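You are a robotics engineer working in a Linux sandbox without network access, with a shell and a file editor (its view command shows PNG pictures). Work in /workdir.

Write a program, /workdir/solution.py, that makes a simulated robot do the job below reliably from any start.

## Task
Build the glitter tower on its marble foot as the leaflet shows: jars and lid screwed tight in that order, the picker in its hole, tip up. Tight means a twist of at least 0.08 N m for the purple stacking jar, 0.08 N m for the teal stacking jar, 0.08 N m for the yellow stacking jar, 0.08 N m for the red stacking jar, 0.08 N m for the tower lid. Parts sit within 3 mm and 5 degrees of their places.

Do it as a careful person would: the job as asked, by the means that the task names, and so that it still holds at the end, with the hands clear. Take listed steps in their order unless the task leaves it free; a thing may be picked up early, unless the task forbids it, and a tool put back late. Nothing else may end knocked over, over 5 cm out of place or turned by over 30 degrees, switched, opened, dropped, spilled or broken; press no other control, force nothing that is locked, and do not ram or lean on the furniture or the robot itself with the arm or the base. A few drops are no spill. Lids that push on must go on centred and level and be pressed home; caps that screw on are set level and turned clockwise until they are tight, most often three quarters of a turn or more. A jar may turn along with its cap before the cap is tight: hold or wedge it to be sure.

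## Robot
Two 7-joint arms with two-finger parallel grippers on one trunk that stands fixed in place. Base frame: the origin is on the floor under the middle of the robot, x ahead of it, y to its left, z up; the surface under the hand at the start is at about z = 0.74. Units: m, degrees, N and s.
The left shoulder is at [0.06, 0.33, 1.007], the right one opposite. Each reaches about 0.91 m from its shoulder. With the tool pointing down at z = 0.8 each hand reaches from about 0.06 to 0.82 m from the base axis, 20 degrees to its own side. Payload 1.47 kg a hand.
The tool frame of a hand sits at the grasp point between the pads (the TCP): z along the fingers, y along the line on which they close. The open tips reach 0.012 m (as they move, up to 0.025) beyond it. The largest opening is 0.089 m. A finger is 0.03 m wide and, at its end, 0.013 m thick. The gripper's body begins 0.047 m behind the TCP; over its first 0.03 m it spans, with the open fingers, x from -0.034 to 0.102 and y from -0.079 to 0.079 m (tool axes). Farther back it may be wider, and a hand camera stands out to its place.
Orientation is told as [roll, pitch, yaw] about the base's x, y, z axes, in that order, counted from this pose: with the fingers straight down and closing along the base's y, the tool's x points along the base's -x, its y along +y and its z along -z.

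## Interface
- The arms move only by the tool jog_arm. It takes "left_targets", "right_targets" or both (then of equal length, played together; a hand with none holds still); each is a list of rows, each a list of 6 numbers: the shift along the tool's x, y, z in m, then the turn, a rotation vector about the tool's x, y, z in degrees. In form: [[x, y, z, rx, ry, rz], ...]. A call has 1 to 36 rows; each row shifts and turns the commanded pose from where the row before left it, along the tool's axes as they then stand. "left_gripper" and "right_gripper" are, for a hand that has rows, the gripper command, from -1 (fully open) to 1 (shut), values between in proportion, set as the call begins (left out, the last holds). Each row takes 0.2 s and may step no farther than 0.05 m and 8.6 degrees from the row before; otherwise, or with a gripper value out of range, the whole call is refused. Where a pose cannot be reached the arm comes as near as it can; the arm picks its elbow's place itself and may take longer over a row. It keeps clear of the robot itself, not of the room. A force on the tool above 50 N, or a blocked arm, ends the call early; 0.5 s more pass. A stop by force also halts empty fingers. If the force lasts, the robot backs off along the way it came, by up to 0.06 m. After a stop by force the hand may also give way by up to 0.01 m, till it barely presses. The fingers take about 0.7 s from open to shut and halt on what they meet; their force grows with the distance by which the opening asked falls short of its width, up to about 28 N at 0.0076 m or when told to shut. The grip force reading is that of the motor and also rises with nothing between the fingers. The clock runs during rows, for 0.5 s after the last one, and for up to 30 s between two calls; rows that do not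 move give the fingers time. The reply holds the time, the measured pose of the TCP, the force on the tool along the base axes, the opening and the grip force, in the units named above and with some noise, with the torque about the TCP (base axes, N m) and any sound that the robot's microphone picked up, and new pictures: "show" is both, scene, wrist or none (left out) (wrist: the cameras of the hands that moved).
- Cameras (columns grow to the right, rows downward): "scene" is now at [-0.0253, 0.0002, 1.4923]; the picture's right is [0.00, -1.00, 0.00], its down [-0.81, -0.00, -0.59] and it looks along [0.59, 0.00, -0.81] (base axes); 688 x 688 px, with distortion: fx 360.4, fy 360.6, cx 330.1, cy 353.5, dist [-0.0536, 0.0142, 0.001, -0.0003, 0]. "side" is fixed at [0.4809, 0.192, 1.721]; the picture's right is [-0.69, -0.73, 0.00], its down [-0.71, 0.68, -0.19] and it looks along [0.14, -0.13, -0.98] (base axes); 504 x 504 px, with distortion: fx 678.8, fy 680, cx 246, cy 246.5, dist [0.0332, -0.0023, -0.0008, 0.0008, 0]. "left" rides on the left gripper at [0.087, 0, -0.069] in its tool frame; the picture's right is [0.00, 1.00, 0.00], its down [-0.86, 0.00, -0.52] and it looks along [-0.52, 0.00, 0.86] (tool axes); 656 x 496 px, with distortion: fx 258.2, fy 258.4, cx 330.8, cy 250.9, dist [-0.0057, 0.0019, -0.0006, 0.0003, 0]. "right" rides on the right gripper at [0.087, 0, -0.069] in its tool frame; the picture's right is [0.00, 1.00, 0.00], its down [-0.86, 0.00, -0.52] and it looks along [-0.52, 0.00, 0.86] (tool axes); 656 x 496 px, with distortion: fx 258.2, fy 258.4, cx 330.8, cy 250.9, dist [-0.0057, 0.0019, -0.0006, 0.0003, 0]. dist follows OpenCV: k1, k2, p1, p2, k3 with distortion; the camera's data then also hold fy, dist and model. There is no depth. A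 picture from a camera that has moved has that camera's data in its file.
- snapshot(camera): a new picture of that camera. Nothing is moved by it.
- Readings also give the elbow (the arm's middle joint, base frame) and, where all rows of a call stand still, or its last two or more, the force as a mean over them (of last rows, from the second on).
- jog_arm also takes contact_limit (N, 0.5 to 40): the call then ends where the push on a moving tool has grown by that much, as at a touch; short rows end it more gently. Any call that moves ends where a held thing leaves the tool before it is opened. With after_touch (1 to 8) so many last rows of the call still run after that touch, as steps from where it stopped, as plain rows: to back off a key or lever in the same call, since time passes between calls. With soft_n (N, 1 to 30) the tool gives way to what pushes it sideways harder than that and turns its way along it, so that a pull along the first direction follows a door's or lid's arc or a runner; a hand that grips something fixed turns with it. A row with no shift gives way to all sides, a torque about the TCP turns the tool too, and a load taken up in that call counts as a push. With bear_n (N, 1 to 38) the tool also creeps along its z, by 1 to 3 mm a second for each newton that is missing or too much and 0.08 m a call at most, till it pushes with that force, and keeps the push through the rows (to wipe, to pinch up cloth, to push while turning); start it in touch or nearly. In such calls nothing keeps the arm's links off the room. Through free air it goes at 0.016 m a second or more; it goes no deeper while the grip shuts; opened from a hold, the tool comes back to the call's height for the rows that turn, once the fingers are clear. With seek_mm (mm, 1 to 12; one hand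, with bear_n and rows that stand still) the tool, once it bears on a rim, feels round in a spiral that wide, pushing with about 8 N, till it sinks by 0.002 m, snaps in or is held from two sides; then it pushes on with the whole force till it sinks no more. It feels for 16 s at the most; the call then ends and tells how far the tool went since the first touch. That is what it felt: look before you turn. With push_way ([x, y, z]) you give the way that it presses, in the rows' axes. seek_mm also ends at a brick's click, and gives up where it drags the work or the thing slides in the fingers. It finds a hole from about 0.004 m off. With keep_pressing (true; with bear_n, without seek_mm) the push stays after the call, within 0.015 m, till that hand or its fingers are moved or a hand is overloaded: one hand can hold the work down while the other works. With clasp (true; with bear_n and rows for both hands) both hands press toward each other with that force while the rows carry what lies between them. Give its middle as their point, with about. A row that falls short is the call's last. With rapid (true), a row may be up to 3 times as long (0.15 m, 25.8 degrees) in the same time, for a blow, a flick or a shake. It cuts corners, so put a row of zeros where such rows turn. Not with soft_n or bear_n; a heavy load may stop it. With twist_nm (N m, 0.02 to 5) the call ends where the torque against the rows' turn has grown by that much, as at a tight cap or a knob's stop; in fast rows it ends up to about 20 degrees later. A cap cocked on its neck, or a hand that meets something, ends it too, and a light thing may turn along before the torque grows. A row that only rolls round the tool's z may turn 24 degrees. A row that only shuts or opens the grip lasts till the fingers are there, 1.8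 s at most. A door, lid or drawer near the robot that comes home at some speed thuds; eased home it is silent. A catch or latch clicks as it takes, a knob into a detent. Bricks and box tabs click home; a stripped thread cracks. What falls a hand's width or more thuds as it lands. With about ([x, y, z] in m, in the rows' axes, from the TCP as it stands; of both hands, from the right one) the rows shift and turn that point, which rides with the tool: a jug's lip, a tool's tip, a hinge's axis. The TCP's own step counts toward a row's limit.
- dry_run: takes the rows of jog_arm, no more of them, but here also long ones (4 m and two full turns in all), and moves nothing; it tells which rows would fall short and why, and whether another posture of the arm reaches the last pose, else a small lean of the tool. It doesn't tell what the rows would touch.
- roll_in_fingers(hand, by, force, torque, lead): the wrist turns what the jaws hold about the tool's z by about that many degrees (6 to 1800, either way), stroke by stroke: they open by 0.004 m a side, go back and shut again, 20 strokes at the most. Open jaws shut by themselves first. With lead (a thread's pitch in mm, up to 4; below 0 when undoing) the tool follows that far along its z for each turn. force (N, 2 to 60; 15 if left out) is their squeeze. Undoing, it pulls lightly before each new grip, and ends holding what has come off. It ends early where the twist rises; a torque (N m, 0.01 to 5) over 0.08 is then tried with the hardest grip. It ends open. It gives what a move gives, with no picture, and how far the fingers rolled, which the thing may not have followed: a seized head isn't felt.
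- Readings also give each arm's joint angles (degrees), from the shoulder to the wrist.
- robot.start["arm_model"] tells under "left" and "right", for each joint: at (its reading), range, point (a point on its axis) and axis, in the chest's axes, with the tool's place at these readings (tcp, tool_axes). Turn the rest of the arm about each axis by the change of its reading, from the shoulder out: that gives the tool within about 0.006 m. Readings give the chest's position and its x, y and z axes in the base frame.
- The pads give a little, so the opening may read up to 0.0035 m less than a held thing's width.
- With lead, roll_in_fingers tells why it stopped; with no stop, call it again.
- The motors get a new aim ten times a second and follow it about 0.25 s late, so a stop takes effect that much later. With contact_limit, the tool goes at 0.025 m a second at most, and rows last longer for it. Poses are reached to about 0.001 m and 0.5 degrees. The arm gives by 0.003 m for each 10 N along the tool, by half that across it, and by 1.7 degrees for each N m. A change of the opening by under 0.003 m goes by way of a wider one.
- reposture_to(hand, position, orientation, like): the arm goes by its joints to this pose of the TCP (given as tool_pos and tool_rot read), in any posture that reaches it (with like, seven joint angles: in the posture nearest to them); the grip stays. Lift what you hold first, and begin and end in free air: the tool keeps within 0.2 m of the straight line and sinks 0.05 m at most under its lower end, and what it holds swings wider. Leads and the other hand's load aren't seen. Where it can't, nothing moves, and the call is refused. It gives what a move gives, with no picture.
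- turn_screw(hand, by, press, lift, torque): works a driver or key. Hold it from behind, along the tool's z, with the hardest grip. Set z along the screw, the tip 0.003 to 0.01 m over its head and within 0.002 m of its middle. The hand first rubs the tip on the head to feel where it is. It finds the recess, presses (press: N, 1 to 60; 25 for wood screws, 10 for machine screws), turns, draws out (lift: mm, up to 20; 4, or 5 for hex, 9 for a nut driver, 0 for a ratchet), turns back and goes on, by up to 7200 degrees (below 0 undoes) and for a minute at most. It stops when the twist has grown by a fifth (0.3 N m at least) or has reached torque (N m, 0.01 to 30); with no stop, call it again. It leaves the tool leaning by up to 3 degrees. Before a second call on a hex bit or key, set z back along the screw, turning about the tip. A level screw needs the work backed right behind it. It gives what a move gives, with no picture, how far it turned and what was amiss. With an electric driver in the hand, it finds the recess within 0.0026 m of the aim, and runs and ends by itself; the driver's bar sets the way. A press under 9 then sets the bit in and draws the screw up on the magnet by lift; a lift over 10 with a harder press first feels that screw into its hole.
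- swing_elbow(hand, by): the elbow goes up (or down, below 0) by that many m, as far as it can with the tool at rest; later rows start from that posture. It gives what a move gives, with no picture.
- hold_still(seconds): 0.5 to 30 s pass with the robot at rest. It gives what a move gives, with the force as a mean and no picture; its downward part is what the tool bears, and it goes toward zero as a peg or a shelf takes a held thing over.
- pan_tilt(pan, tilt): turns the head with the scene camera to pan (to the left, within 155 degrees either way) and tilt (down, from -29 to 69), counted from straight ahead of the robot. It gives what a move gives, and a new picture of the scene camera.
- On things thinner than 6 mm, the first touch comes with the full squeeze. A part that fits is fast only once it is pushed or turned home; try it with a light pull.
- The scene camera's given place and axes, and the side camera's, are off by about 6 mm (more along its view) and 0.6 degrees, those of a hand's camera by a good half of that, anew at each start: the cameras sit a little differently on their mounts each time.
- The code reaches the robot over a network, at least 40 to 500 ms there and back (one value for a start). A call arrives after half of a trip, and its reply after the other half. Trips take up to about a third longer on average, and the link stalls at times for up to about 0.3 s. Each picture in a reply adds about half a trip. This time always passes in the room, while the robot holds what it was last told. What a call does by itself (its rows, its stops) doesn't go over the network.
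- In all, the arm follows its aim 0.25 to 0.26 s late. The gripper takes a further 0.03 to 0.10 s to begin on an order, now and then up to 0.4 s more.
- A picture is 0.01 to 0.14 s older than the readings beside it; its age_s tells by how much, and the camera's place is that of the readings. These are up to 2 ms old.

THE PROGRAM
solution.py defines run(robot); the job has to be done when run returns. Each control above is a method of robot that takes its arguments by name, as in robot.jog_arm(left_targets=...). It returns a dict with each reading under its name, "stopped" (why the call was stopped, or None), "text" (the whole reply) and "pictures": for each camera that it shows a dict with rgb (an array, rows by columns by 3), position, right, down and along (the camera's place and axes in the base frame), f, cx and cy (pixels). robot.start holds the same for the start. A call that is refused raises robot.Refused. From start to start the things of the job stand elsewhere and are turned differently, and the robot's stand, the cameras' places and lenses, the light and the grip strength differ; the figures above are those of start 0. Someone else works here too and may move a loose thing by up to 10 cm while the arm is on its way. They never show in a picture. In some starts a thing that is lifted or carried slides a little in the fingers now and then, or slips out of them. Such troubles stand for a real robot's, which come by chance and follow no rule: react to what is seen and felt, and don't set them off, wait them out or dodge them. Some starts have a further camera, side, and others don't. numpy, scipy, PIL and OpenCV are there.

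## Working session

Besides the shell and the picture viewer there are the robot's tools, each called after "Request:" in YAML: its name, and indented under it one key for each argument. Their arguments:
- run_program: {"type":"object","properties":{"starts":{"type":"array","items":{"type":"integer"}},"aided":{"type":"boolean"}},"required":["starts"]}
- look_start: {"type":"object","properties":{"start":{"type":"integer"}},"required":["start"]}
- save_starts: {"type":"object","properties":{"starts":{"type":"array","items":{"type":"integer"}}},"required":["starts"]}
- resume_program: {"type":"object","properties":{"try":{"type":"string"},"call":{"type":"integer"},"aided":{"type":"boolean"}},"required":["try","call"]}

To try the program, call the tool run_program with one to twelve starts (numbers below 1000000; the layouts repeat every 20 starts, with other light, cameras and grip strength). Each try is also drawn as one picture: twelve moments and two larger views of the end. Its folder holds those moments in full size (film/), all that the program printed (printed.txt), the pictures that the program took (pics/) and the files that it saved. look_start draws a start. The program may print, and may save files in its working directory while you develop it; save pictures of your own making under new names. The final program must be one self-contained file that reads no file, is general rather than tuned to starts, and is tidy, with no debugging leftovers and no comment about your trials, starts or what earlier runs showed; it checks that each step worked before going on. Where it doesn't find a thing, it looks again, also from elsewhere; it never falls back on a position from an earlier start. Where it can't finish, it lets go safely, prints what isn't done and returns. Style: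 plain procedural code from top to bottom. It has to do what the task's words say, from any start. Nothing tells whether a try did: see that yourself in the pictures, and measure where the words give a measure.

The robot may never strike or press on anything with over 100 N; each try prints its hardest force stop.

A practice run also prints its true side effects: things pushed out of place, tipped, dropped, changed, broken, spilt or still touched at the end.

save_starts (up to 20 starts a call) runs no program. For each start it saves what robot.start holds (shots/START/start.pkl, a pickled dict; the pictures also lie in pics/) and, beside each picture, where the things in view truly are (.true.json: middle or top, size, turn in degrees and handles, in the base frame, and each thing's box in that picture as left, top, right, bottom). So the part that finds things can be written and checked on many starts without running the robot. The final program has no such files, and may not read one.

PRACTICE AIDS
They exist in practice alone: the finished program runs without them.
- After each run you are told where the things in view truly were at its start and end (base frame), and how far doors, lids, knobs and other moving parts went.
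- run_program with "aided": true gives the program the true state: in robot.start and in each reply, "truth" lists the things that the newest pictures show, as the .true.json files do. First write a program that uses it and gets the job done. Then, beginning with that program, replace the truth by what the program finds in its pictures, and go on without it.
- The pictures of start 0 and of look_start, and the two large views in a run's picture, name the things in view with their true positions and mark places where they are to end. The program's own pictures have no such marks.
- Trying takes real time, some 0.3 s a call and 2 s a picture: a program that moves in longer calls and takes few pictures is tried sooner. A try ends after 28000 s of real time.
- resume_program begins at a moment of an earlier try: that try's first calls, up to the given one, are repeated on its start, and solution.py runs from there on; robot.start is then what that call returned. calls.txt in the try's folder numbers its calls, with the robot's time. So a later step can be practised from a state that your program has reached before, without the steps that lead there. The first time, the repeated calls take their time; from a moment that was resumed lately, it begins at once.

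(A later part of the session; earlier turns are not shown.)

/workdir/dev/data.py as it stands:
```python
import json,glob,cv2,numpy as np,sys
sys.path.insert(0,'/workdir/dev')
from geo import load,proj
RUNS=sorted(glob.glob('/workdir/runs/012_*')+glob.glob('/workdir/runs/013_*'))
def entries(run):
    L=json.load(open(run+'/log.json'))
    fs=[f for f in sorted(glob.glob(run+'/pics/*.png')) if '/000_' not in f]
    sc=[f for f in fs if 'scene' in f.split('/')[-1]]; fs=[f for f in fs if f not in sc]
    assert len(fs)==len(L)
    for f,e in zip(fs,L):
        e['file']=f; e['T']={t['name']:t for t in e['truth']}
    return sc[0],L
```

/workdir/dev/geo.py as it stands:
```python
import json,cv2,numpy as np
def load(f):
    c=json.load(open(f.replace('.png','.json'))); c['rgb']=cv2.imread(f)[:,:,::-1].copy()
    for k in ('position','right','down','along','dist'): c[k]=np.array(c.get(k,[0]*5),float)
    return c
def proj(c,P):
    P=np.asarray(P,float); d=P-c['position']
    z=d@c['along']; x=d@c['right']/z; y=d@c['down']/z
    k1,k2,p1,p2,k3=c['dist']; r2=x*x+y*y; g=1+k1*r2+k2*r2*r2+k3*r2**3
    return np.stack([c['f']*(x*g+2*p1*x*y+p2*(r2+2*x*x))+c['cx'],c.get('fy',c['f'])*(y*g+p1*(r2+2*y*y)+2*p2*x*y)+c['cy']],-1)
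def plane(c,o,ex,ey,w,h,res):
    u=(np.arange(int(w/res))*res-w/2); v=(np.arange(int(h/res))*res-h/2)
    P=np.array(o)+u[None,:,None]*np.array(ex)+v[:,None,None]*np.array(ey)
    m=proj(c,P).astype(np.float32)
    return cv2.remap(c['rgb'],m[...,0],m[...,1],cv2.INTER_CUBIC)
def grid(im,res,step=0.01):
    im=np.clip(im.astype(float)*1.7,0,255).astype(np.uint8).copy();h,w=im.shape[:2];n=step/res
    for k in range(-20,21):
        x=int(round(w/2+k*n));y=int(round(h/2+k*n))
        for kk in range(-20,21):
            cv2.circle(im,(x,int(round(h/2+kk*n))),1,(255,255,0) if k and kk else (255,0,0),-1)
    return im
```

View /workdir/v/a.png

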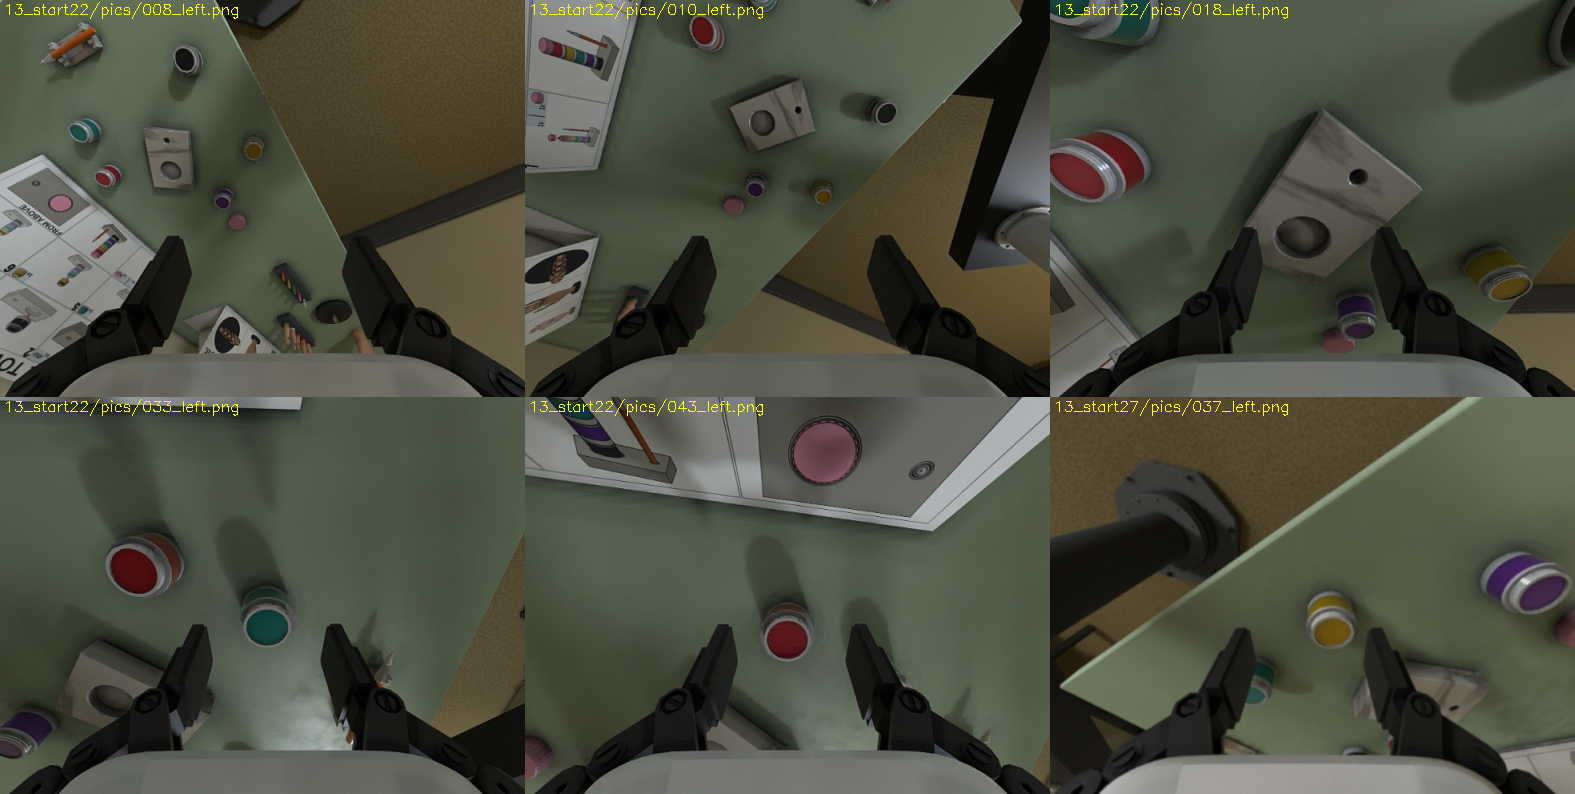

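```bash
cd /workdir && cat > dev/vis.py <<'EOF'
import cv2
import numpy as np
from scipy.optimize import least_squares
from scipy.spatial.transform import Rotation

TABLE = 0.74
JAR_H, LID_H, FOOT_H = 0.032, 0.014, 0.022
RADIUS, DISC_R = 0.020, 0.014
JARS = ["black", "purple", "teal", "yellow", "red"]
# hue (degrees), its tolerance, least and greatest saturation
HUES = {"purple": (58, 24, 0.35, 9), "teal": (182, 24, 0.3, 9), "yellow": (-81, 14, 0.5, 9),
        "red": (3, 14, 0.6, 9), "lid": (19, 20, 0.2, 0.7), "picker": (-54, 14, 0.45, 9)}
AREA = (0.25, 1.05, -0.45, 0.55)
mount = {}
table_rgb = {}


def unit(angle):
    return np.stack([np.cos(angle), np.sin(angle)], -1)


def lift(xy, z):
    xy = np.asarray(xy, float)
    return np.concatenate([xy, np.broadcast_to(z, xy.shape[:-1])[..., None]], -1)


def ramp(value, low, high):
    return np.clip((value - low) / (high - low), 0, 1)


def grid(area, step):
    xs, ys = np.arange(area[0], area[1], step), np.arange(area[2], area[3], step)
    return np.stack(np.meshgrid(xs, ys, indexing="ij"), -1)


def camera_frame(view, fix=None):
    fix = mount.get(view["camera"], np.zeros(6)) if fix is None else fix
    return view["place"] + view["axes"] @ fix[:3], view["axes"] @ Rotation.from_rotvec(fix[3:]).as_matrix()


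def project(view, points):
    place, axes = camera_frame(view)
    local = (points - place) @ axes
    depth = np.maximum(local[..., 2], 1e-3)
    x, y = local[..., 0] / depth, local[..., 1] / depth
    r2 = x * x + y * y
    k1, k2, p1, p2, k3 = view["dist"]
    gain = 1 + r2 * (k1 + r2 * (k2 + r2 * k3))
    u = view["f"] * (x * gain + 2 * p1 * x * y + p2 * (r2 + 2 * x * x)) + view["cx"]
    v = view["fy"] * (y * gain + 2 * p2 * x * y + p1 * (r2 + 2 * y * y)) + view["cy"]
    return np.where(r2 < 3, u, -9).astype(np.float32), np.where(r2 < 3, v, -9).astype(np.float32)


def sample(view, image, points, outside=0.0):
    u, v = project(view, points)
    return cv2.remap(image, u, v, cv2.INTER_LINEAR, borderValue=(outside,) * 3)


def make_view(camera, picture):
    rgb = np.asarray(picture["rgb"], np.float32)
    if camera != "scene":
        rgb = rgb[:int(0.85 * len(rgb))]
    view = {"camera": camera, "place": np.array(picture["position"], float),
            "axes": np.array([picture["right"], picture["down"], picture["along"]], float).T,
            "f": picture["f"], "fy": picture.get("fy", picture["f"]), "cx": picture["cx"], "cy": picture["cy"],
            "dist": picture.get("dist", [0] * 5)}
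    smooth = cv2.GaussianBlur(rgb, (0, 0), 0.8) + 4
    if camera not in table_rgb:
        seen = sample(view, smooth, lift(grid((0.45, 0.75, -0.1, 0.25), 0.004), TABLE)).reshape(-1, 3)
        seen = seen[seen.min(1) > 30]
        tint = np.log(seen[:, [0, 2]] / seen[:, [1]])
        votes = cv2.GaussianBlur(np.histogram2d(*tint.T, 60, [[-0.6, 0.6]] * 2)[0], (0, 0), 1)
        peak = np.array(np.unravel_index(votes.argmax(), votes.shape)) * 0.02 - 0.59
        table_rgb[camera] = np.median(seen[np.linalg.norm(tint - peak, axis=1) < 0.06], axis=0)
    log = np.log(smooth / table_rgb[camera])
    a, b = log[..., 0] - log[..., 1], log[..., 2] - log[..., 1]
    view["light"] = log.mean(2)
    view["hue"], view["sat"] = np.degrees(np.arctan2(b - 0.15, a - 0.12)), np.hypot(a - 0.12, b - 0.15)
    view["green"] = ramp(a, 0.11, 0.05) * ramp(np.hypot(a, b * 0.6), 0.16, 0.10) * ramp(view["light"], -1.2, -0.9)
    view["warm"] = a
    view["white"] = ((rgb + 4) / table_rgb[camera] * np.float32([0.887, 1, 0.861])).min(2)
    view["rgb"]=rgb
    return view


def colour_mask(view, name):
    if name == "black":
        return ramp(view["light"], -0.45, -0.75) * ramp(view["sat"], 0.35, 0.2)
    hue, tolerance, low, high = HUES[name]
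    off = np.abs((view["hue"] - hue + 180) % 360 - 180)
    return ramp(off, tolerance * 1.2, tolerance * 0.8) * ramp(view["sat"], low * 0.8, low * 1.2) * ramp(view["sat"], high * 1.1, high * 0.9)


def fit_outline(view, field, points, normals, top, bottom, pose, window):
    """Fit an upright prism's outline to the edges where field rises; gives pose, growth, share of good rays."""
    pose, grow = np.array(pose, float), 0.0
    place = camera_frame(view)[0]
    pixel = np.linalg.norm(place - lift(pose[:2], top)) / view["f"]
    for span in (window, window / 2, 0, 0):
        span = max(span, 2.5 * pixel)
        c, s = np.cos(pose[2]), np.sin(pose[2])
        turn = np.array([[c, s], [-s, c]])
        arm, out = points @ turn, normals @ turn
        at = pose[:2] + arm + grow * out
        z = np.where(((place[:2] - at) * out).sum(1) > 0, bottom, top)
        steps = np.arange(-span - pixel, span + pixel, pixel / 4)
        profile = sample(view, field, lift(at[:, None] + steps[None, :, None] * out[:, None], z[:, None]), np.nan)
        slope = np.nan_to_num(cv2.Sobel(cv2.GaussianBlur(profile, (0, 1), 2.0), cv2.CV_32F, 1, 0, ksize=1))
        best = slope[:, 2:-2].argmax(1) + 2
        rays = np.arange(len(at))
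        before, peak, after = slope[rays, best - 1], slope[rays, best], slope[rays, best + 1]
        found = steps[best] + np.clip(0.5 * (before - after) / np.minimum(before - 2 * peak + after, -1e-9), -1, 1) * pixel / 4
        sharp = (peak > 0.3 * np.percentile(peak, 70)) & (peak > 0.004) & (best > 2) & (best < len(steps) - 3)
        design = np.column_stack([out, arm[:, 0] * out[:, 1] - arm[:, 1] * out[:, 0], np.ones(len(at))])
        step = np.zeros(4)
        for scale in np.geomspace(span, 0.5 * pixel, 6):
            weight = sharp / (1 + ((found - design @ step) / scale) ** 2) ** 2
            prior = np.diag([1e-3, 1e-3, 1e-6, 1.0])
            step = np.linalg.solve(design.T @ (design * weight[:, None]) + prior, design.T @ (weight * found) - [0, 0, 0, grow])
        pose, grow = pose + step[:3], grow + step[3]
        good = sharp & (np.abs(found - design @ step) < max(0.7 * pixel, 0.0005))
    return pose, grow, good.mean()


RAYS = unit(np.arange(48) * np.pi / 24)


def fit_round(view, name, xy, base=TABLE, window=0.004):
    if name == "lid":
        pose, grow, good = fit_outline(view, -view["warm"], RAYS * RADIUS, RAYS, base + LID_H - 0.0005, base + 0.0005, [*xy, 0], window)
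        z, radius = base + LID_H, RADIUS
    else:
        z, radius = base + JAR_H - 0.0005, DISC_R
        pose, grow, good = fit_outline(view, view["white"], RAYS * radius, RAYS, z, z, [*xy, 0], window)
    inside = sample(view, colour_mask(view, name), lift(pose[:2] + RAYS[None] * radius * np.array([0.3, 0.7])[:, None, None], z)).mean()
    around = sample(view, view["green"], lift(pose[:2] + RAYS[None] * 0.03, base)).mean()
    return dict(xy=pose[:2], z=z, grow=grow, good=good, inside=inside, around=around)


def disc_kernel(inner, outer, step):
    n = int(outer / step) + 1
    r = np.hypot(*np.mgrid[-n:n + 1, -n:n + 1]) * step
    kernel = ((r >= inner) & (r <= outer)).astype(np.float32)
    return kernel / kernel.sum()


def find_round(view, name, area=AREA, base=TABLE):
    step = 0.002
    radius, height = (RADIUS, LID_H) if name == "lid" else (DISC_R, JAR_H)
    cells = grid(area, step)
    mask = sample(view, colour_mask(view, name), lift(cells, base + height))
    score = cv2.filter2D(mask, -1, disc_kernel(0, radius - 0.002, step)) - 0.8 * cv2.filter2D(mask, -1, disc_kernel(radius + 0.001, radius + 0.004, step))
    peaks = np.argwhere((score == cv2.dilate(score, np.ones((9, 9)))) & (score > 0.3))
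    peaks = sorted(map(tuple, peaks), key=lambda p: -score[p])[:6]
    return [dict(fit_round(view, name, cells[p], base), score=score[p]) for p in peaks]
EOF
cat > dev/t1.py <<'EOF'
from data import *
import vis,time,pickle
from vis import *
NAMES={n:(n+' stacking jar') for n in JARS}; NAMES['lid']='tower lid'
rows=[];t0=time.time()
for run in RUNS:
    vis.table_rgb.clear()
    sc,L=entries(run)
    T0={}
    for e in L[:6]: T0.update(e['T'])
    for f,T,tag,h in [(sc,T0,'scene','scene')]+[(e['file'],e['T'],e['tag'],e['hand']) for e in L]:
        v=make_view(h,load(f))
        for n,full in NAMES.items():
            for c in find_round(v,n):
                true=T.get(full,T0.get(full)); err=np.linalg.norm(c['xy']-true['centre'][:2]) if true else 9
                rows.append(dict(c,n=n,err=err,f=f,tag=tag,h=h,true=true['centre'] if true else None))
print(time.time()-t0,len(rows))
pickle.dump(rows,open('/tmp/rows.pkl','wb'))
EOF
cd dev && python3 t1.py && cat > t2.py <<'EOF'
import pickle,numpy as np
rows=pickle.load(open('/tmp/rows.pkl','rb'))
for n in ['black','purple','teal','yellow','red','lid']:
  for sc in (0,1):
    for ok in (1,0):
        R=[r for r in rows if r['n']==n and (r['h']=='scene')==sc and (r['err']<(.02 if sc else .009))==ok]
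        if not R: continue
        v=np.array([[r['score'],r['grow']*1000,r['good'],r['inside'],r['around']] for r in R])
        print(n,'scene' if sc else 'wrist','TRUE ' if ok else 'false',len(R),np.percentile(v,[5,50,95],axis=0).round(2).T.tolist())
EOF
python3 t2.py
```

```text
200.96794080734253 4632
black wrist TRUE  152 [[0.67, 0.98, 1.0], [-0.83, 0.01, 0.53], [0.54, 1.0, 1.0], [0.74, 1.0, 1.0], [0.52, 0.77, 1.0]]
black wrist false 1693 [[0.51, 0.58, 0.68], [-1.45, 0.02, 2.03], [0.15, 0.25, 0.44], [0.66, 0.97, 1.0], [0.0, 0.47, 0.92]]
black scene TRUE  12 [[0.59, 0.79, 0.88], [-1.33, -0.87, -0.34], [1.0, 1.0, 1.0], [0.69, 0.84, 0.96], [0.78, 0.8, 0.83]]
black scene false 72 [[0.43, 0.55, 0.65], [-1.37, 0.59, 5.16], [0.19, 0.42, 0.65], [0.65, 0.94, 1.0], [0.0, 0.3, 1.0]]
purple wrist TRUE  155 [[0.57, 0.99, 1.0], [-0.9, 0.05, 0.55], [0.47, 1.0, 1.0], [0.5, 1.0, 1.0], [0.51, 0.76, 0.94]]
purple wrist false 253 [[0.31, 0.47, 0.83], [-3.67, -0.74, 2.29], [0.21, 0.46, 0.69], [0.29, 0.49, 0.99], [0.01, 0.33, 0.88]]
purple scene TRUE  14 [[0.63, 0.84, 0.96], [-2.98, -0.99, -0.45], [0.53, 1.0, 1.0], [0.72, 0.91, 1.0], [0.74, 0.76, 0.79]]
purple scene false 29 [[0.42, 0.64, 0.8], [-6.72, -1.71, 4.27], [0.49, 0.65, 0.9], [0.54, 0.74, 0.94], [0.0, 0.17, 0.81]]
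teal wrist TRUE  159 [[0.66, 0.99, 1.0], [-0.82, 0.09, 0.63], [0.5, 1.0, 1.0], [0.57, 1.0, 1.0], [0.56, 0.8, 1.0]]
teal wrist false 259 [[0.3, 0.43, 0.78], [-3.73, -0.98, 1.76], [0.23, 0.44, 0.65], [0.27, 0.51, 0.95], [0.01, 0.08, 0.91]]
teal scene TRUE  16 [[0.56, 0.94, 0.98], [-5.83, -0.69, -0.35], [0.62, 1.0, 1.0], [0.71, 0.99, 1.0], [0.79, 0.84, 0.86]]
teal scene false 16 [[0.32, 0.45, 0.65], [-7.78, -4.23, 0.93], [0.45, 0.6, 0.76], [0.19, 0.53, 0.82], [0.08, 0.82, 0.89]]
yellow wrist TRUE  145 [[0.65, 0.99, 1.0], [-0.96, 0.05, 0.55], [0.54, 0.98, 1.0], [0.59, 1.0, 1.0], [0.52, 0.76, 0.96]]
yellow wrist false 498 [[0.31, 0.44, 0.8], [-2.99, -0.22, 2.0], [0.21, 0.4, 0.67], [0.32, 0.65, 0.99], [0.0, 0.06, 0.88]]
yellow scene TRUE  13 [[0.48, 0.8, 0.92], [-3.23, -1.09, -0.53], [0.87, 1.0, 1.0], [0.55, 0.87, 0.98], [0.76, 0.77, 0.8]]
yellow scene false 48 [[0.31, 0.38, 0.54], [-6.11, -0.99, 3.43], [0.22, 0.49, 0.7], [0.42, 0.61, 0.9], [0.0, 0.28, 0.83]]
red wrist TRUE  163 [[0.54, 0.99, 1.0], [-0.88, 0.07, 0.63], [0.5, 1.0, 1.0], [0.53, 1.0, 1.0], [0.54, 0.75, 0.97]]
red wrist false 229 [[0.31, 0.43, 0.85], [-3.27, -0.67, 1.95], [0.17, 0.46, 0.69], [0.31, 0.49, 0.95], [0.01, 0.4, 0.84]]
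red scene TRUE  13 [[0.59, 0.79, 0.89], [-1.22, -0.71, -0.42], [1.0, 1.0, 1.0], [0.69, 0.87, 0.97], [0.71, 0.75, 0.76]]
red scene false 6 [[0.37, 0.42, 0.7], [-4.91, -4.22, -0.36], [0.42, 0.51, 0.92], [0.45, 0.51, 0.77], [0.75, 0.78, 0.8]]
lid wrist TRUE  193 [[0.53, 0.76, 1.0], [-0.93, -0.04, 0.7], [0.45, 0.98, 1.0], [0.36, 1.0, 1.0], [0.48, 0.73, 1.0]]
lid wrist false 414 [[0.32, 0.49, 0.78], [-9.24, -0.23, 1.31], [0.08, 0.27, 0.9], [0.17, 0.55, 1.0], [0.0, 0.03, 0.69]]
lid scene TRUE  15 [[0.69, 0.73, 0.77], [-0.63, 0.26, 1.74], [0.98, 1.0, 1.0], [0.96, 0.98, 1.0], [0.62, 0.67, 0.7]]
lid scene false 65 [[0.32, 0.43, 0.73], [-13.29, -2.09, 0.94], [0.27, 0.75, 1.0], [0.2, 0.65, 1.0], [0.0, 0.17, 0.75]]
```

```bash
cd /workdir/dev && cat > t2.py <<'EOF'
import pickle,numpy as np,collections
rows=pickle.load(open('/tmp/rows.pkl','rb'))
acc=lambda r: r['good']>=.78 and r['inside']>=.7 and abs(r['grow'])<.0016 and r['around']>=.5
for r in rows:
    if acc(r) and r['err']>(.02 if r['h']=='scene' else .009): print('FP',r['n'],r['f'][14:],r['tag'],{k:np.round(r[k],4).tolist() for k in ('xy','score','grow','good','inside','around','err')})
by=collections.defaultdict(list)
for r in rows: by[r['f'],r['n'],r['tag']].append(r)
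cnt=collections.Counter()
for (f,n,tag),R in by.items():
    ok=any(acc(r) and r['err']<.02 for r in R)
    if tag in('survey','scene'): cnt[f[14:25],n]+=ok
    if n in tag and not ok and 'start35' not in f:
        r=min(R,key=lambda r:r['err']); print('MISS',n,f[14:],tag,{k:np.round(r[k],4).tolist() for k in ('xy','score','grow','good','inside','around','err')})
print(sorted(cnt.items(),key=lambda x:x[1])[:15])
EOF
python3 t2.py
```

```text
FP lid 012_start12/pics/004_right.png survey {'xy': [0.8586, 0.1851], 'score': 0.7199000120162964, 'grow': 0.0, 'good': 0.9792, 'inside': 0.9997000098228455, 'around': 0.7024000287055969, 'err': 0.0124}
FP lid 012_start12/pics/004_right.png survey {'xy': [0.8586, 0.1851], 'score': 0.7197999954223633, 'grow': 0.0, 'good': 1.0, 'inside': 0.9997000098228455, 'around': 0.7027000188827515, 'err': 0.0124}
FP lid 012_start4/pics/004_right.png survey {'xy': [0.824, 0.259], 'score': 0.7407000064849854, 'grow': -0.0007, 'good': 1.0, 'inside': 0.992900013923645, 'around': 0.5012000203132629, 'err': 0.0094}
FP lid 012_start4/pics/004_right.png survey {'xy': [0.824, 0.259], 'score': 0.7354999780654907, 'grow': -0.0007, 'good': 1.0, 'inside': 0.9926000237464905, 'around': 0.5022000074386597, 'err': 0.0094}
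FP black 012_start4/pics/053_right.png hover gem picker {'xy': [0.7794, 0.0748], 'score': 0.9259999990463257, 'grow': -0.0008, 'good': 0.7917, 'inside': 0.9452000260353088, 'around': 0.8130000233650208, 'err': 0.0099}
FP yellow 012_start4/pics/054_right.png low gem picker {'xy': [0.6602, 0.0537], 'score': 0.9681000113487244, 'grow': -0.0005, 'good': 0.8333, 'inside': 0.9994000196456909, 'around': 0.7501000165939331, 'err': 0.0108}
FP black 012_start8/pics/004_scene.png scene {'xy': [0.6345, 0.1919], 'score': 0.6987000107765198, 'grow': -0.0009, 'good': 1.0, 'inside': 0.785099983215332, 'around': 0.7914000153541565, 'err': 0.0226}
FP purple 012_start8/pics/004_scene.png scene {'xy': [0.6526, 0.1087], 'score': 0.927299976348877, 'grow': -0.0004, 'good': 0.9792, 'inside': 0.9807000160217285, 'around': 0.7681000232696533, 'err': 0.0226}
FP yellow 012_start8/pics/004_scene.png scene {'xy': [0.6812, 0.2809], 'score': 0.8597000241279602, 'grow': -0.0013, 'good': 0.9792, 'inside': 0.9096999764442444, 'around': 0.73580002784729, 'err': 0.0248}
FP red 012_start8/pics/004_scene.png scene {'xy': [0.7324, 0.1748], 'score': 0.770799994468689, 'grow': -0.001, 'good': 1.0, 'inside': 0.8450999855995178, 'around': 0.7505999803543091, 'err': 0.0257}
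FP lid 012_start8/pics/004_scene.png scene {'xy': [0.6286, 0.0175], 'score': 0.7623000144958496, 'grow': -0.0001, 'good': 1.0, 'inside': 0.9987999796867371, 'around': 0.7324000000953674, 'err': 0.0206}
FP black 012_start8/pics/005_right.png survey {'xy': [0.649, 0.1852], 'score': 0.9474999904632568, 'grow': -0.0005, 'good': 1.0, 'inside': 0.9976000189781189, 'around': 0.7796000242233276, 'err': 0.0093}
FP purple 012_start8/pics/005_right.png survey {'xy': [0.6665, 0.1017], 'score': 0.9830999970436096, 'grow': -0.0003, 'good': 1.0, 'inside': 1.0, 'around': 0.7709000110626221, 'err': 0.0095}
FP yellow 012_start8/pics/005_right.png survey {'xy': [0.6979, 0.2756], 'score': 0.9483000040054321, 'grow': -0.0003, 'good': 1.0, 'inside': 0.9975000023841858, 'around': 0.7404000163078308, 'err': 0.0092}
FP red 012_start8/pics/005_right.png survey {'xy': [0.7488, 0.1681], 'score': 0.8974000215530396, 'grow': -0.0004, 'good': 0.9583, 'inside': 0.9692999720573425, 'around': 0.7236999869346619, 'err': 0.01}
FP purple 013_start21/pics/004_right.png survey {'xy': [0.7944, 0.3084], 'score': 0.9221000075340271, 'grow': -0.0008, 'good': 1.0, 'inside': 0.9807000160217285, 'around': 0.7501000165939331, 'err': 0.0099}
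FP yellow 013_start21/pics/004_right.png survey {'xy': [0.8222, 0.2101], 'score': 0.8618000149726868, 'grow': -0.0006, 'good': 1.0, 'inside': 0.9448999762535095, 'around': 0.753600001335144, 'err': 0.01}
FP purple 013_start21/pics/010_left.png survey {'xy': [0.8018, 0.302], 'score': 0.8956000208854675, 'grow': -0.0014, 'good': 1.0, 'inside': 0.9736999869346619, 'around': 0.7634999752044678, 'err': 0.0093}
FP lid 013_start22/pics/004_right.png survey {'xy': [0.7049, 0.1384], 'score': 0.7806000113487244, 'grow': -0.0005, 'good': 1.0, 'inside': 1.0, 'around': 0.6000999808311462, 'err': 0.0091}
FP red 013_start22/pics/053_right.png hover gem picker {'xy': [0.6417, -0.1407], 'score': 0.8167999982833862, 'grow': -0.0011, 'good': 0.875, 'inside': 0.9365000128746033, 'around': 0.7436000108718872, 'err': 0.0097}
FP purple 013_start27/pics/004_right.png survey {'xy': [0.6683, 0.2707], 'score': 0.9678000211715698, 'grow': -0.0006, 'good': 1.0, 'inside': 0.9988999962806702, 'around': 0.758899986743927, 'err': 0.0095}
FP lid 013_start27/pics/004_right.png survey {'xy': [0.7616, 0.2408], 'score': 0.7479000091552734, 'grow': -0.0008, 'good': 0.9583, 'inside': 0.9998999834060669, 'around': 0.7179999947547913, 'err': 0.0102}
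FP lid 013_start27/pics/004_right.png survey {'xy': [0.7616, 0.2408], 'score': 0.7321000099182129, 'grow': -0.0008, 'good': 0.9375, 'inside': 0.9998999834060669, 'around': 0.7172999978065491, 'err': 0.0102}
FP red 013_start27/pics/053_right.png hover gem picker {'xy': [0.6875, 0.0078], 'score': 0.7921000123023987, 'grow': -0.0003, 'good': 0.8333, 'inside': 0.8650000095367432, 'around': 0.7432000041007996, 'err': 0.0104}
FP red 013_start29/pics/004_right.png survey {'xy': [0.7284, 0.1102], 'score': 0.8598999977111816, 'grow': -0.0008, 'good': 1.0, 'inside': 0.9480999708175659, 'around': 0.7401000261306763, 'err': 0.0096}
FP teal 013_start29/pics/053_right.png hover gem picker {'xy': [0.6594, 0.1561], 'score': 0.9452999830245972, 'grow': -0.0005, 'good': 0.8125, 'inside': 0.9951000213623047, 'around': 0.785099983215332, 'err': 0.01}
FP red 013_start29/pics/053_right.png hover gem picker {'xy': [0.7286, 0.1088], 'score': 0.7616999745368958, 'grow': -0.0006, 'good': 0.8333, 'inside': 0.848800003528595, 'around': 0.7360000014305115, 'err': 0.0104}
FP black 013_start35/pics/004_scene.png scene {'xy': [0.6933, -0.067], 'score': 0.7555999755859375, 'grow': -0.0009, 'good': 1.0, 'inside': 0.8393999934196472, 'around': 0.7929999828338623, 'err': 0.0209}
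FP purple 013_start35/pics/004_scene.png scene {'xy': [0.7838, 0.0717], 'score': 0.8296999931335449, 'grow': -0.0011, 'good': 1.0, 'inside': 0.8989999890327454, 'around': 0.7603999972343445, 'err': 0.024}
FP yellow 013_start35/pics/004_scene.png scene {'xy': [0.74, 0.3494], 'score': 0.7307999730110168, 'grow': -0.0009, 'good': 1.0, 'inside': 0.8108000159263611, 'around': 0.7730000019073486, 'err': 0.0255}
FP lid 013_start35/pics/004_scene.png scene {'xy': [0.9002, 0.2109], 'score': 0.6825000047683716, 'grow': 0.0011, 'good': 0.9792, 'inside': 0.9911999702453613, 'around': 0.6292999982833862, 'err': 0.0283}
FP lid 013_start35/pics/004_scene.png scene {'xy': [0.9002, 0.2108], 'score': 0.6754999756813049, 'grow': 0.0011, 'good': 1.0, 'inside': 0.9919999837875366, 'around': 0.6312000155448914, 'err': 0.0282}
FP lid 013_start35/pics/005_right.png survey {'xy': [0.885, 0.202], 'score': 0.7060999870300293, 'grow': 0.0007, 'good': 0.8958, 'inside': 1.0, 'around': 0.6916000247001648, 'err': 0.0108}
FP lid 013_start35/pics/005_right.png survey {'xy': [0.8851, 0.2021], 'score': 0.7031999826431274, 'grow': 0.0007, 'good': 0.9167, 'inside': 1.0, 'around': 0.6920999884605408, 'err': 0.0109}
FP yellow 013_start35/pics/009_left.png survey {'xy': [0.728, 0.3408], 'score': 0.945900022983551, 'grow': -0.0, 'good': 1.0, 'inside': 0.9945999979972839, 'around': 0.7563999891281128, 'err': 0.0107}
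FP lid 013_start35/pics/009_left.png survey {'xy': [0.8868, 0.2006], 'score': 0.7134000062942505, 'grow': 0.0013, 'good': 0.8958, 'inside': 1.0, 'around': 0.6913999915122986, 'err': 0.0121}
FP lid 013_start35/pics/009_left.png survey {'xy': [0.8868, 0.2005], 'score': 0.6984999775886536, 'grow': 0.0013, 'good': 0.8958, 'inside': 1.0, 'around': 0.6912999749183655, 'err': 0.0121}
FP yellow 013_start35/pics/012_left.png survey {'xy': [0.7255, 0.3417], 'score': 0.9466999769210815, 'grow': 0.0, 'good': 0.9792, 'inside': 0.9957000017166138, 'around': 0.7591000199317932, 'err': 0.0094}
FP yellow 013_start35/pics/013_left.png survey {'xy': [0.7258, 0.3412], 'score': 0.9617000222206116, 'grow': 0.0002, 'good': 1.0, 'inside': 0.9952999949455261, 'around': 0.7534000277519226, 'err': 0.0092}
FP lid 013_start35/pics/013_left.png survey {'xy': [0.8838, 0.2014], 'score': 0.7095999717712402, 'grow': 0.0011, 'good': 0.8542, 'inside': 1.0, 'around': 0.6991999745368958, 'err': 0.0095}
FP lid 013_start35/pics/013_left.png survey {'xy': [0.8839, 0.2014], 'score': 0.6987000107765198, 'grow': 0.0011, 'good': 0.8542, 'inside': 1.0, 'around': 0.6992999911308289, 'err': 0.0095}
FP yellow 013_start35/pics/016_left.png hover marble foot {'xy': [0.728, 0.3417], 'score': 0.9768999814987183, 'grow': 0.0003, 'good': 0.9375, 'inside': 0.9991000294685364, 'around': 0.7475000023841858, 'err': 0.0112}
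FP yellow 013_start35/pics/017_left.png low marble foot {'xy': [0.729, 0.3421], 'score': 0.9595000147819519, 'grow': 0.0004, 'good': 0.9792, 'inside': 0.9998999834060669, 'around': 0.7372000217437744, 'err': 0.0122}
FP red 013_start35/pics/021_left.png hover black stacking jar {'xy': [0.5042, -0.1493], 'score': 0.9014999866485596, 'grow': 0.0002, 'good': 1.0, 'inside': 0.9760000109672546, 'around': 0.7113999724388123, 'err': 0.0104}
FP purple 013_start35/pics/023_left.png low black stacking jar {'xy': [0.7666, 0.0552], 'score': 0.9868000149726868, 'grow': 0.0005, 'good': 0.9375, 'inside': 1.0, 'around': 0.7590000033378601, 'err': 0.0104}
FP lid 013_start35/pics/023_left.png low black stacking jar {'xy': [0.8834, 0.1936], 'score': 0.7107999920845032, 'grow': 0.0012, 'good': 1.0, 'inside': 1.0, 'around': 0.7373999953269958, 'err': 0.0094}
FP lid 013_start35/pics/023_left.png low black stacking jar {'xy': [0.8834, 0.1937], 'score': 0.7095999717712402, 'grow': 0.0011, 'good': 1.0, 'inside': 1.0, 'around': 0.7384999990463257, 'err': 0.0094}
FP lid 013_start35/pics/026_left.png hover purple stacking jar {'xy': [0.8872, 0.1953], 'score': 0.7081000208854675, 'grow': 0.0011, 'good': 1.0, 'inside': 1.0, 'around': 0.7139999866485596, 'err': 0.0125}
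FP lid 013_start35/pics/026_left.png hover purple stacking jar {'xy': [0.8872, 0.1953], 'score': 0.7027999758720398, 'grow': 0.0011, 'good': 1.0, 'inside': 1.0, 'around': 0.7141000032424927, 'err': 0.0125}
FP yellow 013_start35/pics/028_left.png low purple stacking jar {'xy': [0.7283, 0.3363], 'score': 1.0, 'grow': 0.0003, 'good': 0.9792, 'inside': 1.0, 'around': 0.7569000124931335, 'err': 0.0094}
FP lid 013_start35/pics/028_left.png low purple stacking jar {'xy': [0.8887, 0.1961], 'score': 0.7087000012397766, 'grow': 0.0011, 'good': 1.0, 'inside': 1.0, 'around': 0.7081999778747559, 'err': 0.0139}
FP lid 013_start35/pics/028_left.png low purple stacking jar {'xy': [0.8888, 0.1961], 'score': 0.7049000263214111, 'grow': 0.0011, 'good': 1.0, 'inside': 1.0, 'around': 0.708299994468689, 'err': 0.0139}
FP purple 013_start35/pics/031_left.png hover teal stacking jar {'xy': [0.7701, 0.0654], 'score': 0.9812999963760376, 'grow': 0.0003, 'good': 1.0, 'inside': 1.0, 'around': 0.7584999799728394, 'err': 0.0092}
FP yellow 013_start35/pics/031_left.png hover teal stacking jar {'xy': [0.7285, 0.3438], 'score': 0.9876999855041504, 'grow': 0.0004, 'good': 0.9583, 'inside': 0.9998999834060669, 'around': 0.7548999786376953, 'err': 0.013}
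FP purple 013_start35/pics/033_left.png low teal stacking jar {'xy': [0.7722, 0.0659], 'score': 0.9891999959945679, 'grow': 0.0004, 'good': 0.9583, 'inside': 1.0, 'around': 0.7631000280380249, 'err': 0.0113}
FP yellow 013_start35/pics/033_left.png low teal stacking jar {'xy': [0.7294, 0.3455], 'score': 0.9764000177383423, 'grow': 0.0005, 'good': 1.0, 'inside': 1.0, 'around': 0.7343999743461609, 'err': 0.0148}
FP purple 013_start35/pics/036_left.png hover yellow stacking jar {'xy': [0.7748, 0.0642], 'score': 0.9697999954223633, 'grow': 0.0001, 'good': 1.0, 'inside': 0.9980999827384949, 'around': 0.7458999752998352, 'err': 0.0138}
MISS yellow 012_start5/pics/039_left.png low yellow stacking jar {'xy': [0.8355, -0.0909], 'score': 0.3028999865055084, 'grow': -0.0002, 'good': 0.1667, 'inside': 0.3158000111579895, 'around': 0.028699999675154686, 'err': 0.1172}
MISS lid 013_start23/pics/048_left.png hover tower lid {'xy': [0.7014, 0.1222], 'score': 0.9804999828338623, 'grow': -0.0, 'good': 0.7292, 'inside': 1.0, 'around': 0.9276999831199646, 'err': 0.0023}
MISS yellow 013_start27/pics/037_left.png hover yellow stacking jar {'xy': [0.5314, 0.2148], 'score': 0.9915000200271606, 'grow': -0.0004, 'good': 0.75, 'inside': 1.0, 'around': 0.7271000146865845, 'err': 0.0037}
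MISS lid 013_start27/pics/047_left.png hover tower lid {'xy': [0.7234, 0.2365], 'score': 0.8277000188827515, 'grow': -0.0008, 'good': 0.75, 'inside': 0.868399977684021, 'around': 0.7613000273704529, 'err': 0.0063}
MISS lid 013_start27/pics/048_left.png low tower lid {'xy': [0.692, 0.235], 'score': 0.7921000123023987, 'grow': -0.0012, 'good': 0.7292, 'inside': 0.8561999797821045, 'around': 0.5662000179290771, 'err': 0.005}
[(('012_start12', 'purple'), 3), (('012_start5/', 'yellow'), 3), (('012_start4/', 'black'), 4), (('012_start4/', 'lid'), 4), (('012_start5/', 'lid'), 4), (('013_start21', 'yellow'), 4), (('013_start23', 'lid'), 4), (('013_start26', 'yellow'), 4), (('013_start29', 'lid'), 4), (('013_start30', 'purple'), 4), (('013_start30', 'yellow'), 4), (('013_start33', 'lid'), 4), (('013_start35', 'yellow'), 4), (('012_start12', 'black'), 5), (('012_start12', 'teal'), 5)]
```

```bash
cd /workdir/dev && cat >> vis.py <<'EOF'


def accept(r):
    return r['good']>=.7 and r['inside']>=.7 and abs(r['grow'])<.0016 and r['around']>=.5


def calibrate(camera, sightings):
    """sightings: (view, key, point as seen with the present mount)"""
    keys = sorted({k for _, k, _ in sightings})
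    start = np.array([np.median([p[:2] for _, k, p in sightings if k == key], axis=0) for key in keys])
    index = [keys.index(k) for _, k, _ in sightings]
    heights = np.array([p[2] for _, _, p in sightings])
    places = np.array([v["place"] for v, _, _ in sightings]); axes = np.array([v["axes"] for v, _, _ in sightings])
    rays = np.array([(p - camera_frame(v)[0]) @ camera_frame(v)[1] for v, _, p in sightings])
    def residual(x):
        points = lift(x[6:].reshape(-1, 2)[index], heights)
        local = (np.einsum("ni,nij->nj", points - places, axes) - x[:3]) @ Rotation.from_rotvec(x[3:6]).as_matrix()
        miss = (local[:, :2] / local[:, 2:] - rays[:, :2] / rays[:, 2:]) / 0.001
        return np.r_[miss.ravel(), x[:3] / 0.01, x[3:6] / 0.02]
    r = least_squares(residual, np.r_[np.zeros(6), start.ravel()], loss="soft_l1", x_scale=0.001)
    mount[camera] = r.x[:6]
    return dict(zip(keys, r.x[6:].reshape(-1, 2))), r.fun[:-6]
EOF
cat > t3.py <<'EOF'
from data import *
import vis,time,pickle
from vis import *
NAMES={n:(n+' stacking jar') for n in JARS}; NAMES['lid']='tower lid'
allerr={'jar':[],'lid':[]}
for run in RUNS:
    if '35' in run: continue
    vis.table_rgb.clear(); vis.mount.clear()
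    sc,L=entries(run); T0={}
    for e in L[:6]: T0.update(e['T'])
    S=[]
    for e in L[2:6]:
        v=make_view('left',load(e['file']))
        for n in JARS:
            c=fit_round(v,n,T0[NAMES[n]]['centre'][:2],window=.008); c=fit_round(v,n,c['xy'])
            if accept(c) and c['good']>.85: S.append((v,n,np.r_[c['xy'],c['z']]))
    pos,res=calibrate('left',S)
    e0=[np.linalg.norm(pos[n]-T0[NAMES[n]]['centre'][:2])*1000 for n in pos]
    errs=[]
    for e in L[6:]:
        if e['hand']!='left': continue
        for n in NAMES:
            if n in e['tag'] and NAMES[n] in e['T']:
                v=make_view('left',load(e['file'])); t=np.array(e['T'][NAMES[n]]['centre'][:2])
                c=fit_round(v,n,t+.002); d=(c['xy']-t)*1000
                yaw=np.radians(e['rot'][2]); d=np.array([d@unit(yaw),d@unit(yaw+np.pi/2)])
                errs.append(d); allerr['lid' if n=='lid' else 'jar'].append(d)
    errs=np.array(errs)
    print(run[-7:],len(S),'rms px %.2f'%(res.std()*.258),'mount',(vis.mount['left'][:3]*1000).round(1),np.degrees(vis.mount['left'][3:]).round(2),'survey err',np.round(max(e0),2),'close mean',np.median(errs[:-2],0).round(2),'sd',errs[:-2].std(0).round(2),'lid',errs[-2:].round(2).tolist())
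EOF
python3 t3.py
```

```text
start12 17 rms px 0.09 mount [ 0.  -3.  -2.8] [-0.23  0.03  0.04] survey err 0.78 close mean [ 0.34 -0.06] sd [0.28 0.3 ] lid [[1.15, -0.14], [1.19, 0.1]]
_start4 15 rms px 0.11 mount [ 0.8 -1.8  0.6] [ 0.11 -0.01  0.08] survey err 2.24 close mean [0.64 1.27] sd [0.17 0.42] lid [[0.68, 1.07], [0.36, 1.45]]
_start5 18 rms px 0.09 mount [-0.   1.9 -4.3] [-0.03  0.17 -0.06] survey err 2.18 close mean [0.92 0.09] sd [0.5  0.64] lid [[1.19, 0.21], [1.33, 0.4]]
_start8 19 rms px 0.10 mount [0.8 3.4 3.7] [ 0.04 -0.06 -0.29] survey err 1.15 close mean [1.25 0.62] sd [0.5  0.31] lid [[0.18, 1.08], [0.09, 1.41]]
start21 18 rms px 0.15 mount [4.2 2.3 0.3] [-0.24 -0.38 -0.28] survey err 1.56 close mean [1.56 0.54] sd [0.25 0.46] lid [[0.53, 0.49], [0.65, 0.68]]
start22 17 rms px 0.12 mount [-0.1  2.5 -1.3] [ 0.07 -0.1   0.06] survey err 3.09 close mean [0.31 0.47] sd [0.31 0.25] lid [[0.02, 0.32], [-0.76, 0.49]]
start23 18 rms px 0.14 mount [0.6 1.2 1.9] [-0.13  0.24 -0.07] survey err 1.27 close mean [0.67 0.52] sd [0.24 0.29] lid [[-0.28, 0.4], [-0.67, 0.64]]
start26 18 rms px 0.16 mount [-1.7 -1.4 -4.1] [-0.03  0.32 -0.21] survey err 2.26 close mean [1.11 0.34] sd [0.39 0.39] lid [[0.44, 0.84], [0.46, 0.69]]
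start27 19 rms px 0.08 mount [ 4.1  0.7 -4.2] [-0.02 -0.28  0.1 ] survey err 0.65 close mean [0.66 0.14] sd [0.43 0.24] lid [[-1.89, -0.78], [-1.01, 0.36]]
start29 16 rms px 0.13 mount [ 1.2  0.1 -0. ] [-0.29  0.18  0.1 ] survey err 2.04 close mean [1.15 0.16] sd [0.46 0.5 ] lid [[0.53, 0.13], [0.39, 0.26]]
start30 17 rms px 0.08 mount [ 2.2 -2.7 -0.6] [-0.28  0.06 -0.34] survey err 2.6 close mean [1.32 0.14] sd [0.52 0.45] lid [[0.18, -0.53], [0.39, -0.13]]
start31 19 rms px 0.07 mount [1.8 1.  0.9] [-0.09 -0.13  0.12] survey err 0.37 close mean [0.66 0.24] sd [0.33 0.25] lid [[-0.27, -0.45], [-0.22, 0.01]]
start33 19 rms px 0.11 mount [-2.9 -0.3  6.3] [-0.14  0.22 -0.53] survey err 1.7 close mean [ 0.1  -0.32] sd [0.41 0.32] lid [[-0.13, 0.56], [-0.17, 0.76]]
```

```bash
cd /workdir/dev && cat > t4.py <<'EOF'
from data import *
import vis,time,pickle
from vis import *
NAMES={n:(n+' stacking jar') for n in JARS}; NAMES['lid']='tower lid'
OUT={}
for run in RUNS:
    if '35' in run: continue
    vis.table_rgb.clear(); vis.mount.clear()
    sc,L=entries(run); T0={}
    S=[]
    for k,e in enumerate(L):
        if e['hand']!='left': continue
        v=make_view('left',load(e['file']))
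        for n in NAMES:
            if NAMES[n] not in e['T']: continue
            t=np.array(e['T'][NAMES[n]]['centre'][:2])
            u,w=project(v,lift(t,.772))
            if not(30<u<620 and 30<w<300): continue
            c=fit_round(v,n,t,window=.008); c=fit_round(v,n,c['xy'])
            if accept(c) and c['good']>.85: S.append(dict(k=k,n=n,t=t,place=v['place'],axes=v['axes'],ray=(np.r_[c['xy'],c['z']]-v['place'])@v['axes'],tag=e['tag'],z=c['z'],grow=c['grow']))
    OUT[run]=S
pickle.dump(OUT,open('/tmp/S.pkl','wb'))
EOF
python3 t4.py; cat > t5.py <<'EOF'
import pickle,numpy as np
from vis import *
OUT=pickle.load(open('/tmp/S.pkl','rb'))
for run,S in OUT.items():
    S=[s for s in S if s['n']!='lid']
    P=np.array([np.r_[s['t'],s['z']] for s in S]); pl=np.array([s['place'] for s in S]); ax=np.array([s['axes'] for s in S]); ry=np.array([s['ray'] for s in S])
    def res(x):
        x=np.r_[x,np.zeros(11-len(x))]
        l=(np.einsum('ni,nij->nj',P+[0,0,x[6]]-pl,ax)-x[:3])@Rotation.from_rotvec(x[3:6]).as_matrix()
        m=l[:,:2]/l[:,2:]
        return ((m*(1+x[7]+x[10]*(m*m).sum(1,keepdims=True))+x[8:10]-ry[:,:2]/ry[:,2:])*258).ravel()
    o=''
    for n in (6,7,8,11):
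        r=least_squares(res,np.zeros(n),loss='soft_l1',f_scale=.3,x_scale=.001); o+=' rms%d %.2f'%(n,np.median(np.abs(r.fun))*1.48)
    print(run[-7:],len(S),o,(r.x[:3]*1000).round(1),np.degrees(r.x[3:6]).round(2),'dz %.1f f%% %.2f'%(r.x[6]*1000,r.x[7]*100),(r.x[8:10]*258).round(1),r.x[10].round(4))
EOF
python3 t5.py
```

```text
start12 27  rms6 0.25 rms7 0.25 rms8 0.29 rms11 0.24 [ 0.  -3.2 -1.4] [-0.25 -0.02  0.09] dz -0.2 f% -0.26 [-0.3  0. ] -0.0057
_start4 25  rms6 0.55 rms7 0.55 rms8 0.40 rms11 0.39 [-1.2 -3.2  0.9] [ 0.37 -0.19  0.11] dz -0.0 f% -0.80 [-2.2 -2.2] 0.0073
_start5 29  rms6 0.69 rms7 0.44 rms8 0.43 rms11 0.36 [  -1.1   96.5 -160.8] [-0.24  0.05 -0.06] dz 185.2 f% -0.04 [-1.6  0.2] -0.0033
_start8 31  rms6 0.41 rms7 0.32 rms8 0.31 rms11 0.33 [-0.2  0.2  7.1] [-0.02 -0.05 -0.3 ] dz -3.1 f% -0.60 [-0.6 -0.8] 0.0052
start21 25  rms6 0.67 rms7 0.67 rms8 0.68 rms11 0.53 [ 3.5 -0.6  3.4] [-0.08 -0.11 -0.31] dz -1.2 f% -0.51 [ 1.1 -2.4] -0.0005
start22 27  rms6 0.43 rms7 0.39 rms8 0.37 rms11 0.38 [-0.7  0.7 -0.3] [ 0.15 -0.06  0.09] dz -2.6 f% 0.28 [-0.  -0.8] -0.0106
start23 26  rms6 0.35 rms7 0.35 rms8 0.34 rms11 0.32 [-0.2 -1.1  2.2] [-0.01  0.27  0.08] dz -2.3 f% -0.11 [-0.2 -1.4] 0.0055
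start26 31  rms6 0.60 rms7 0.61 rms8 0.59 rms11 0.46 [-2.1 -3.1 -1.1] [0.04 0.37 0.08] dz -1.0 f% -0.39 [ 0.4 -1.3] -0.0045
start27 31  rms6 0.34 rms7 0.34 rms8 0.34 rms11 0.31 [ 3.9 -0.2 -4.2] [-0.19 -0.29  0.12] dz 0.0 f% -0.09 [-0.2  0.1] -0.0043
start29 27  rms6 0.52 rms7 0.49 rms8 0.42 rms11 0.40 [ 0.7 -2.4  3.1] [-0.24  0.17  0.08] dz -3.2 f% -0.49 [-0.3 -0.6] -0.0027
start30 26  rms6 0.66 rms7 0.60 rms8 0.57 rms11 0.36 [ 2.7 -4.9  1.6] [0.66 0.01 0.06] dz -2.1 f% -0.68 [ 0.4 -5. ] 0.0082
start31 46  rms6 0.30 rms7 0.30 rms8 0.29 rms11 0.30 [ 1.2 -3.   6.7] [-0.18 -0.18  0.22] dz -6.2 f% -0.37 [-0.6 -0.1] 0.0058
start33 25  rms6 0.46 rms7 0.37 rms8 0.35 rms11 0.36 [-2.3 -1.3  7.2] [-0.19  0.06 -0.29] dz -2.0 f% -0.25 [-0.1  0.2] -0.0025
```

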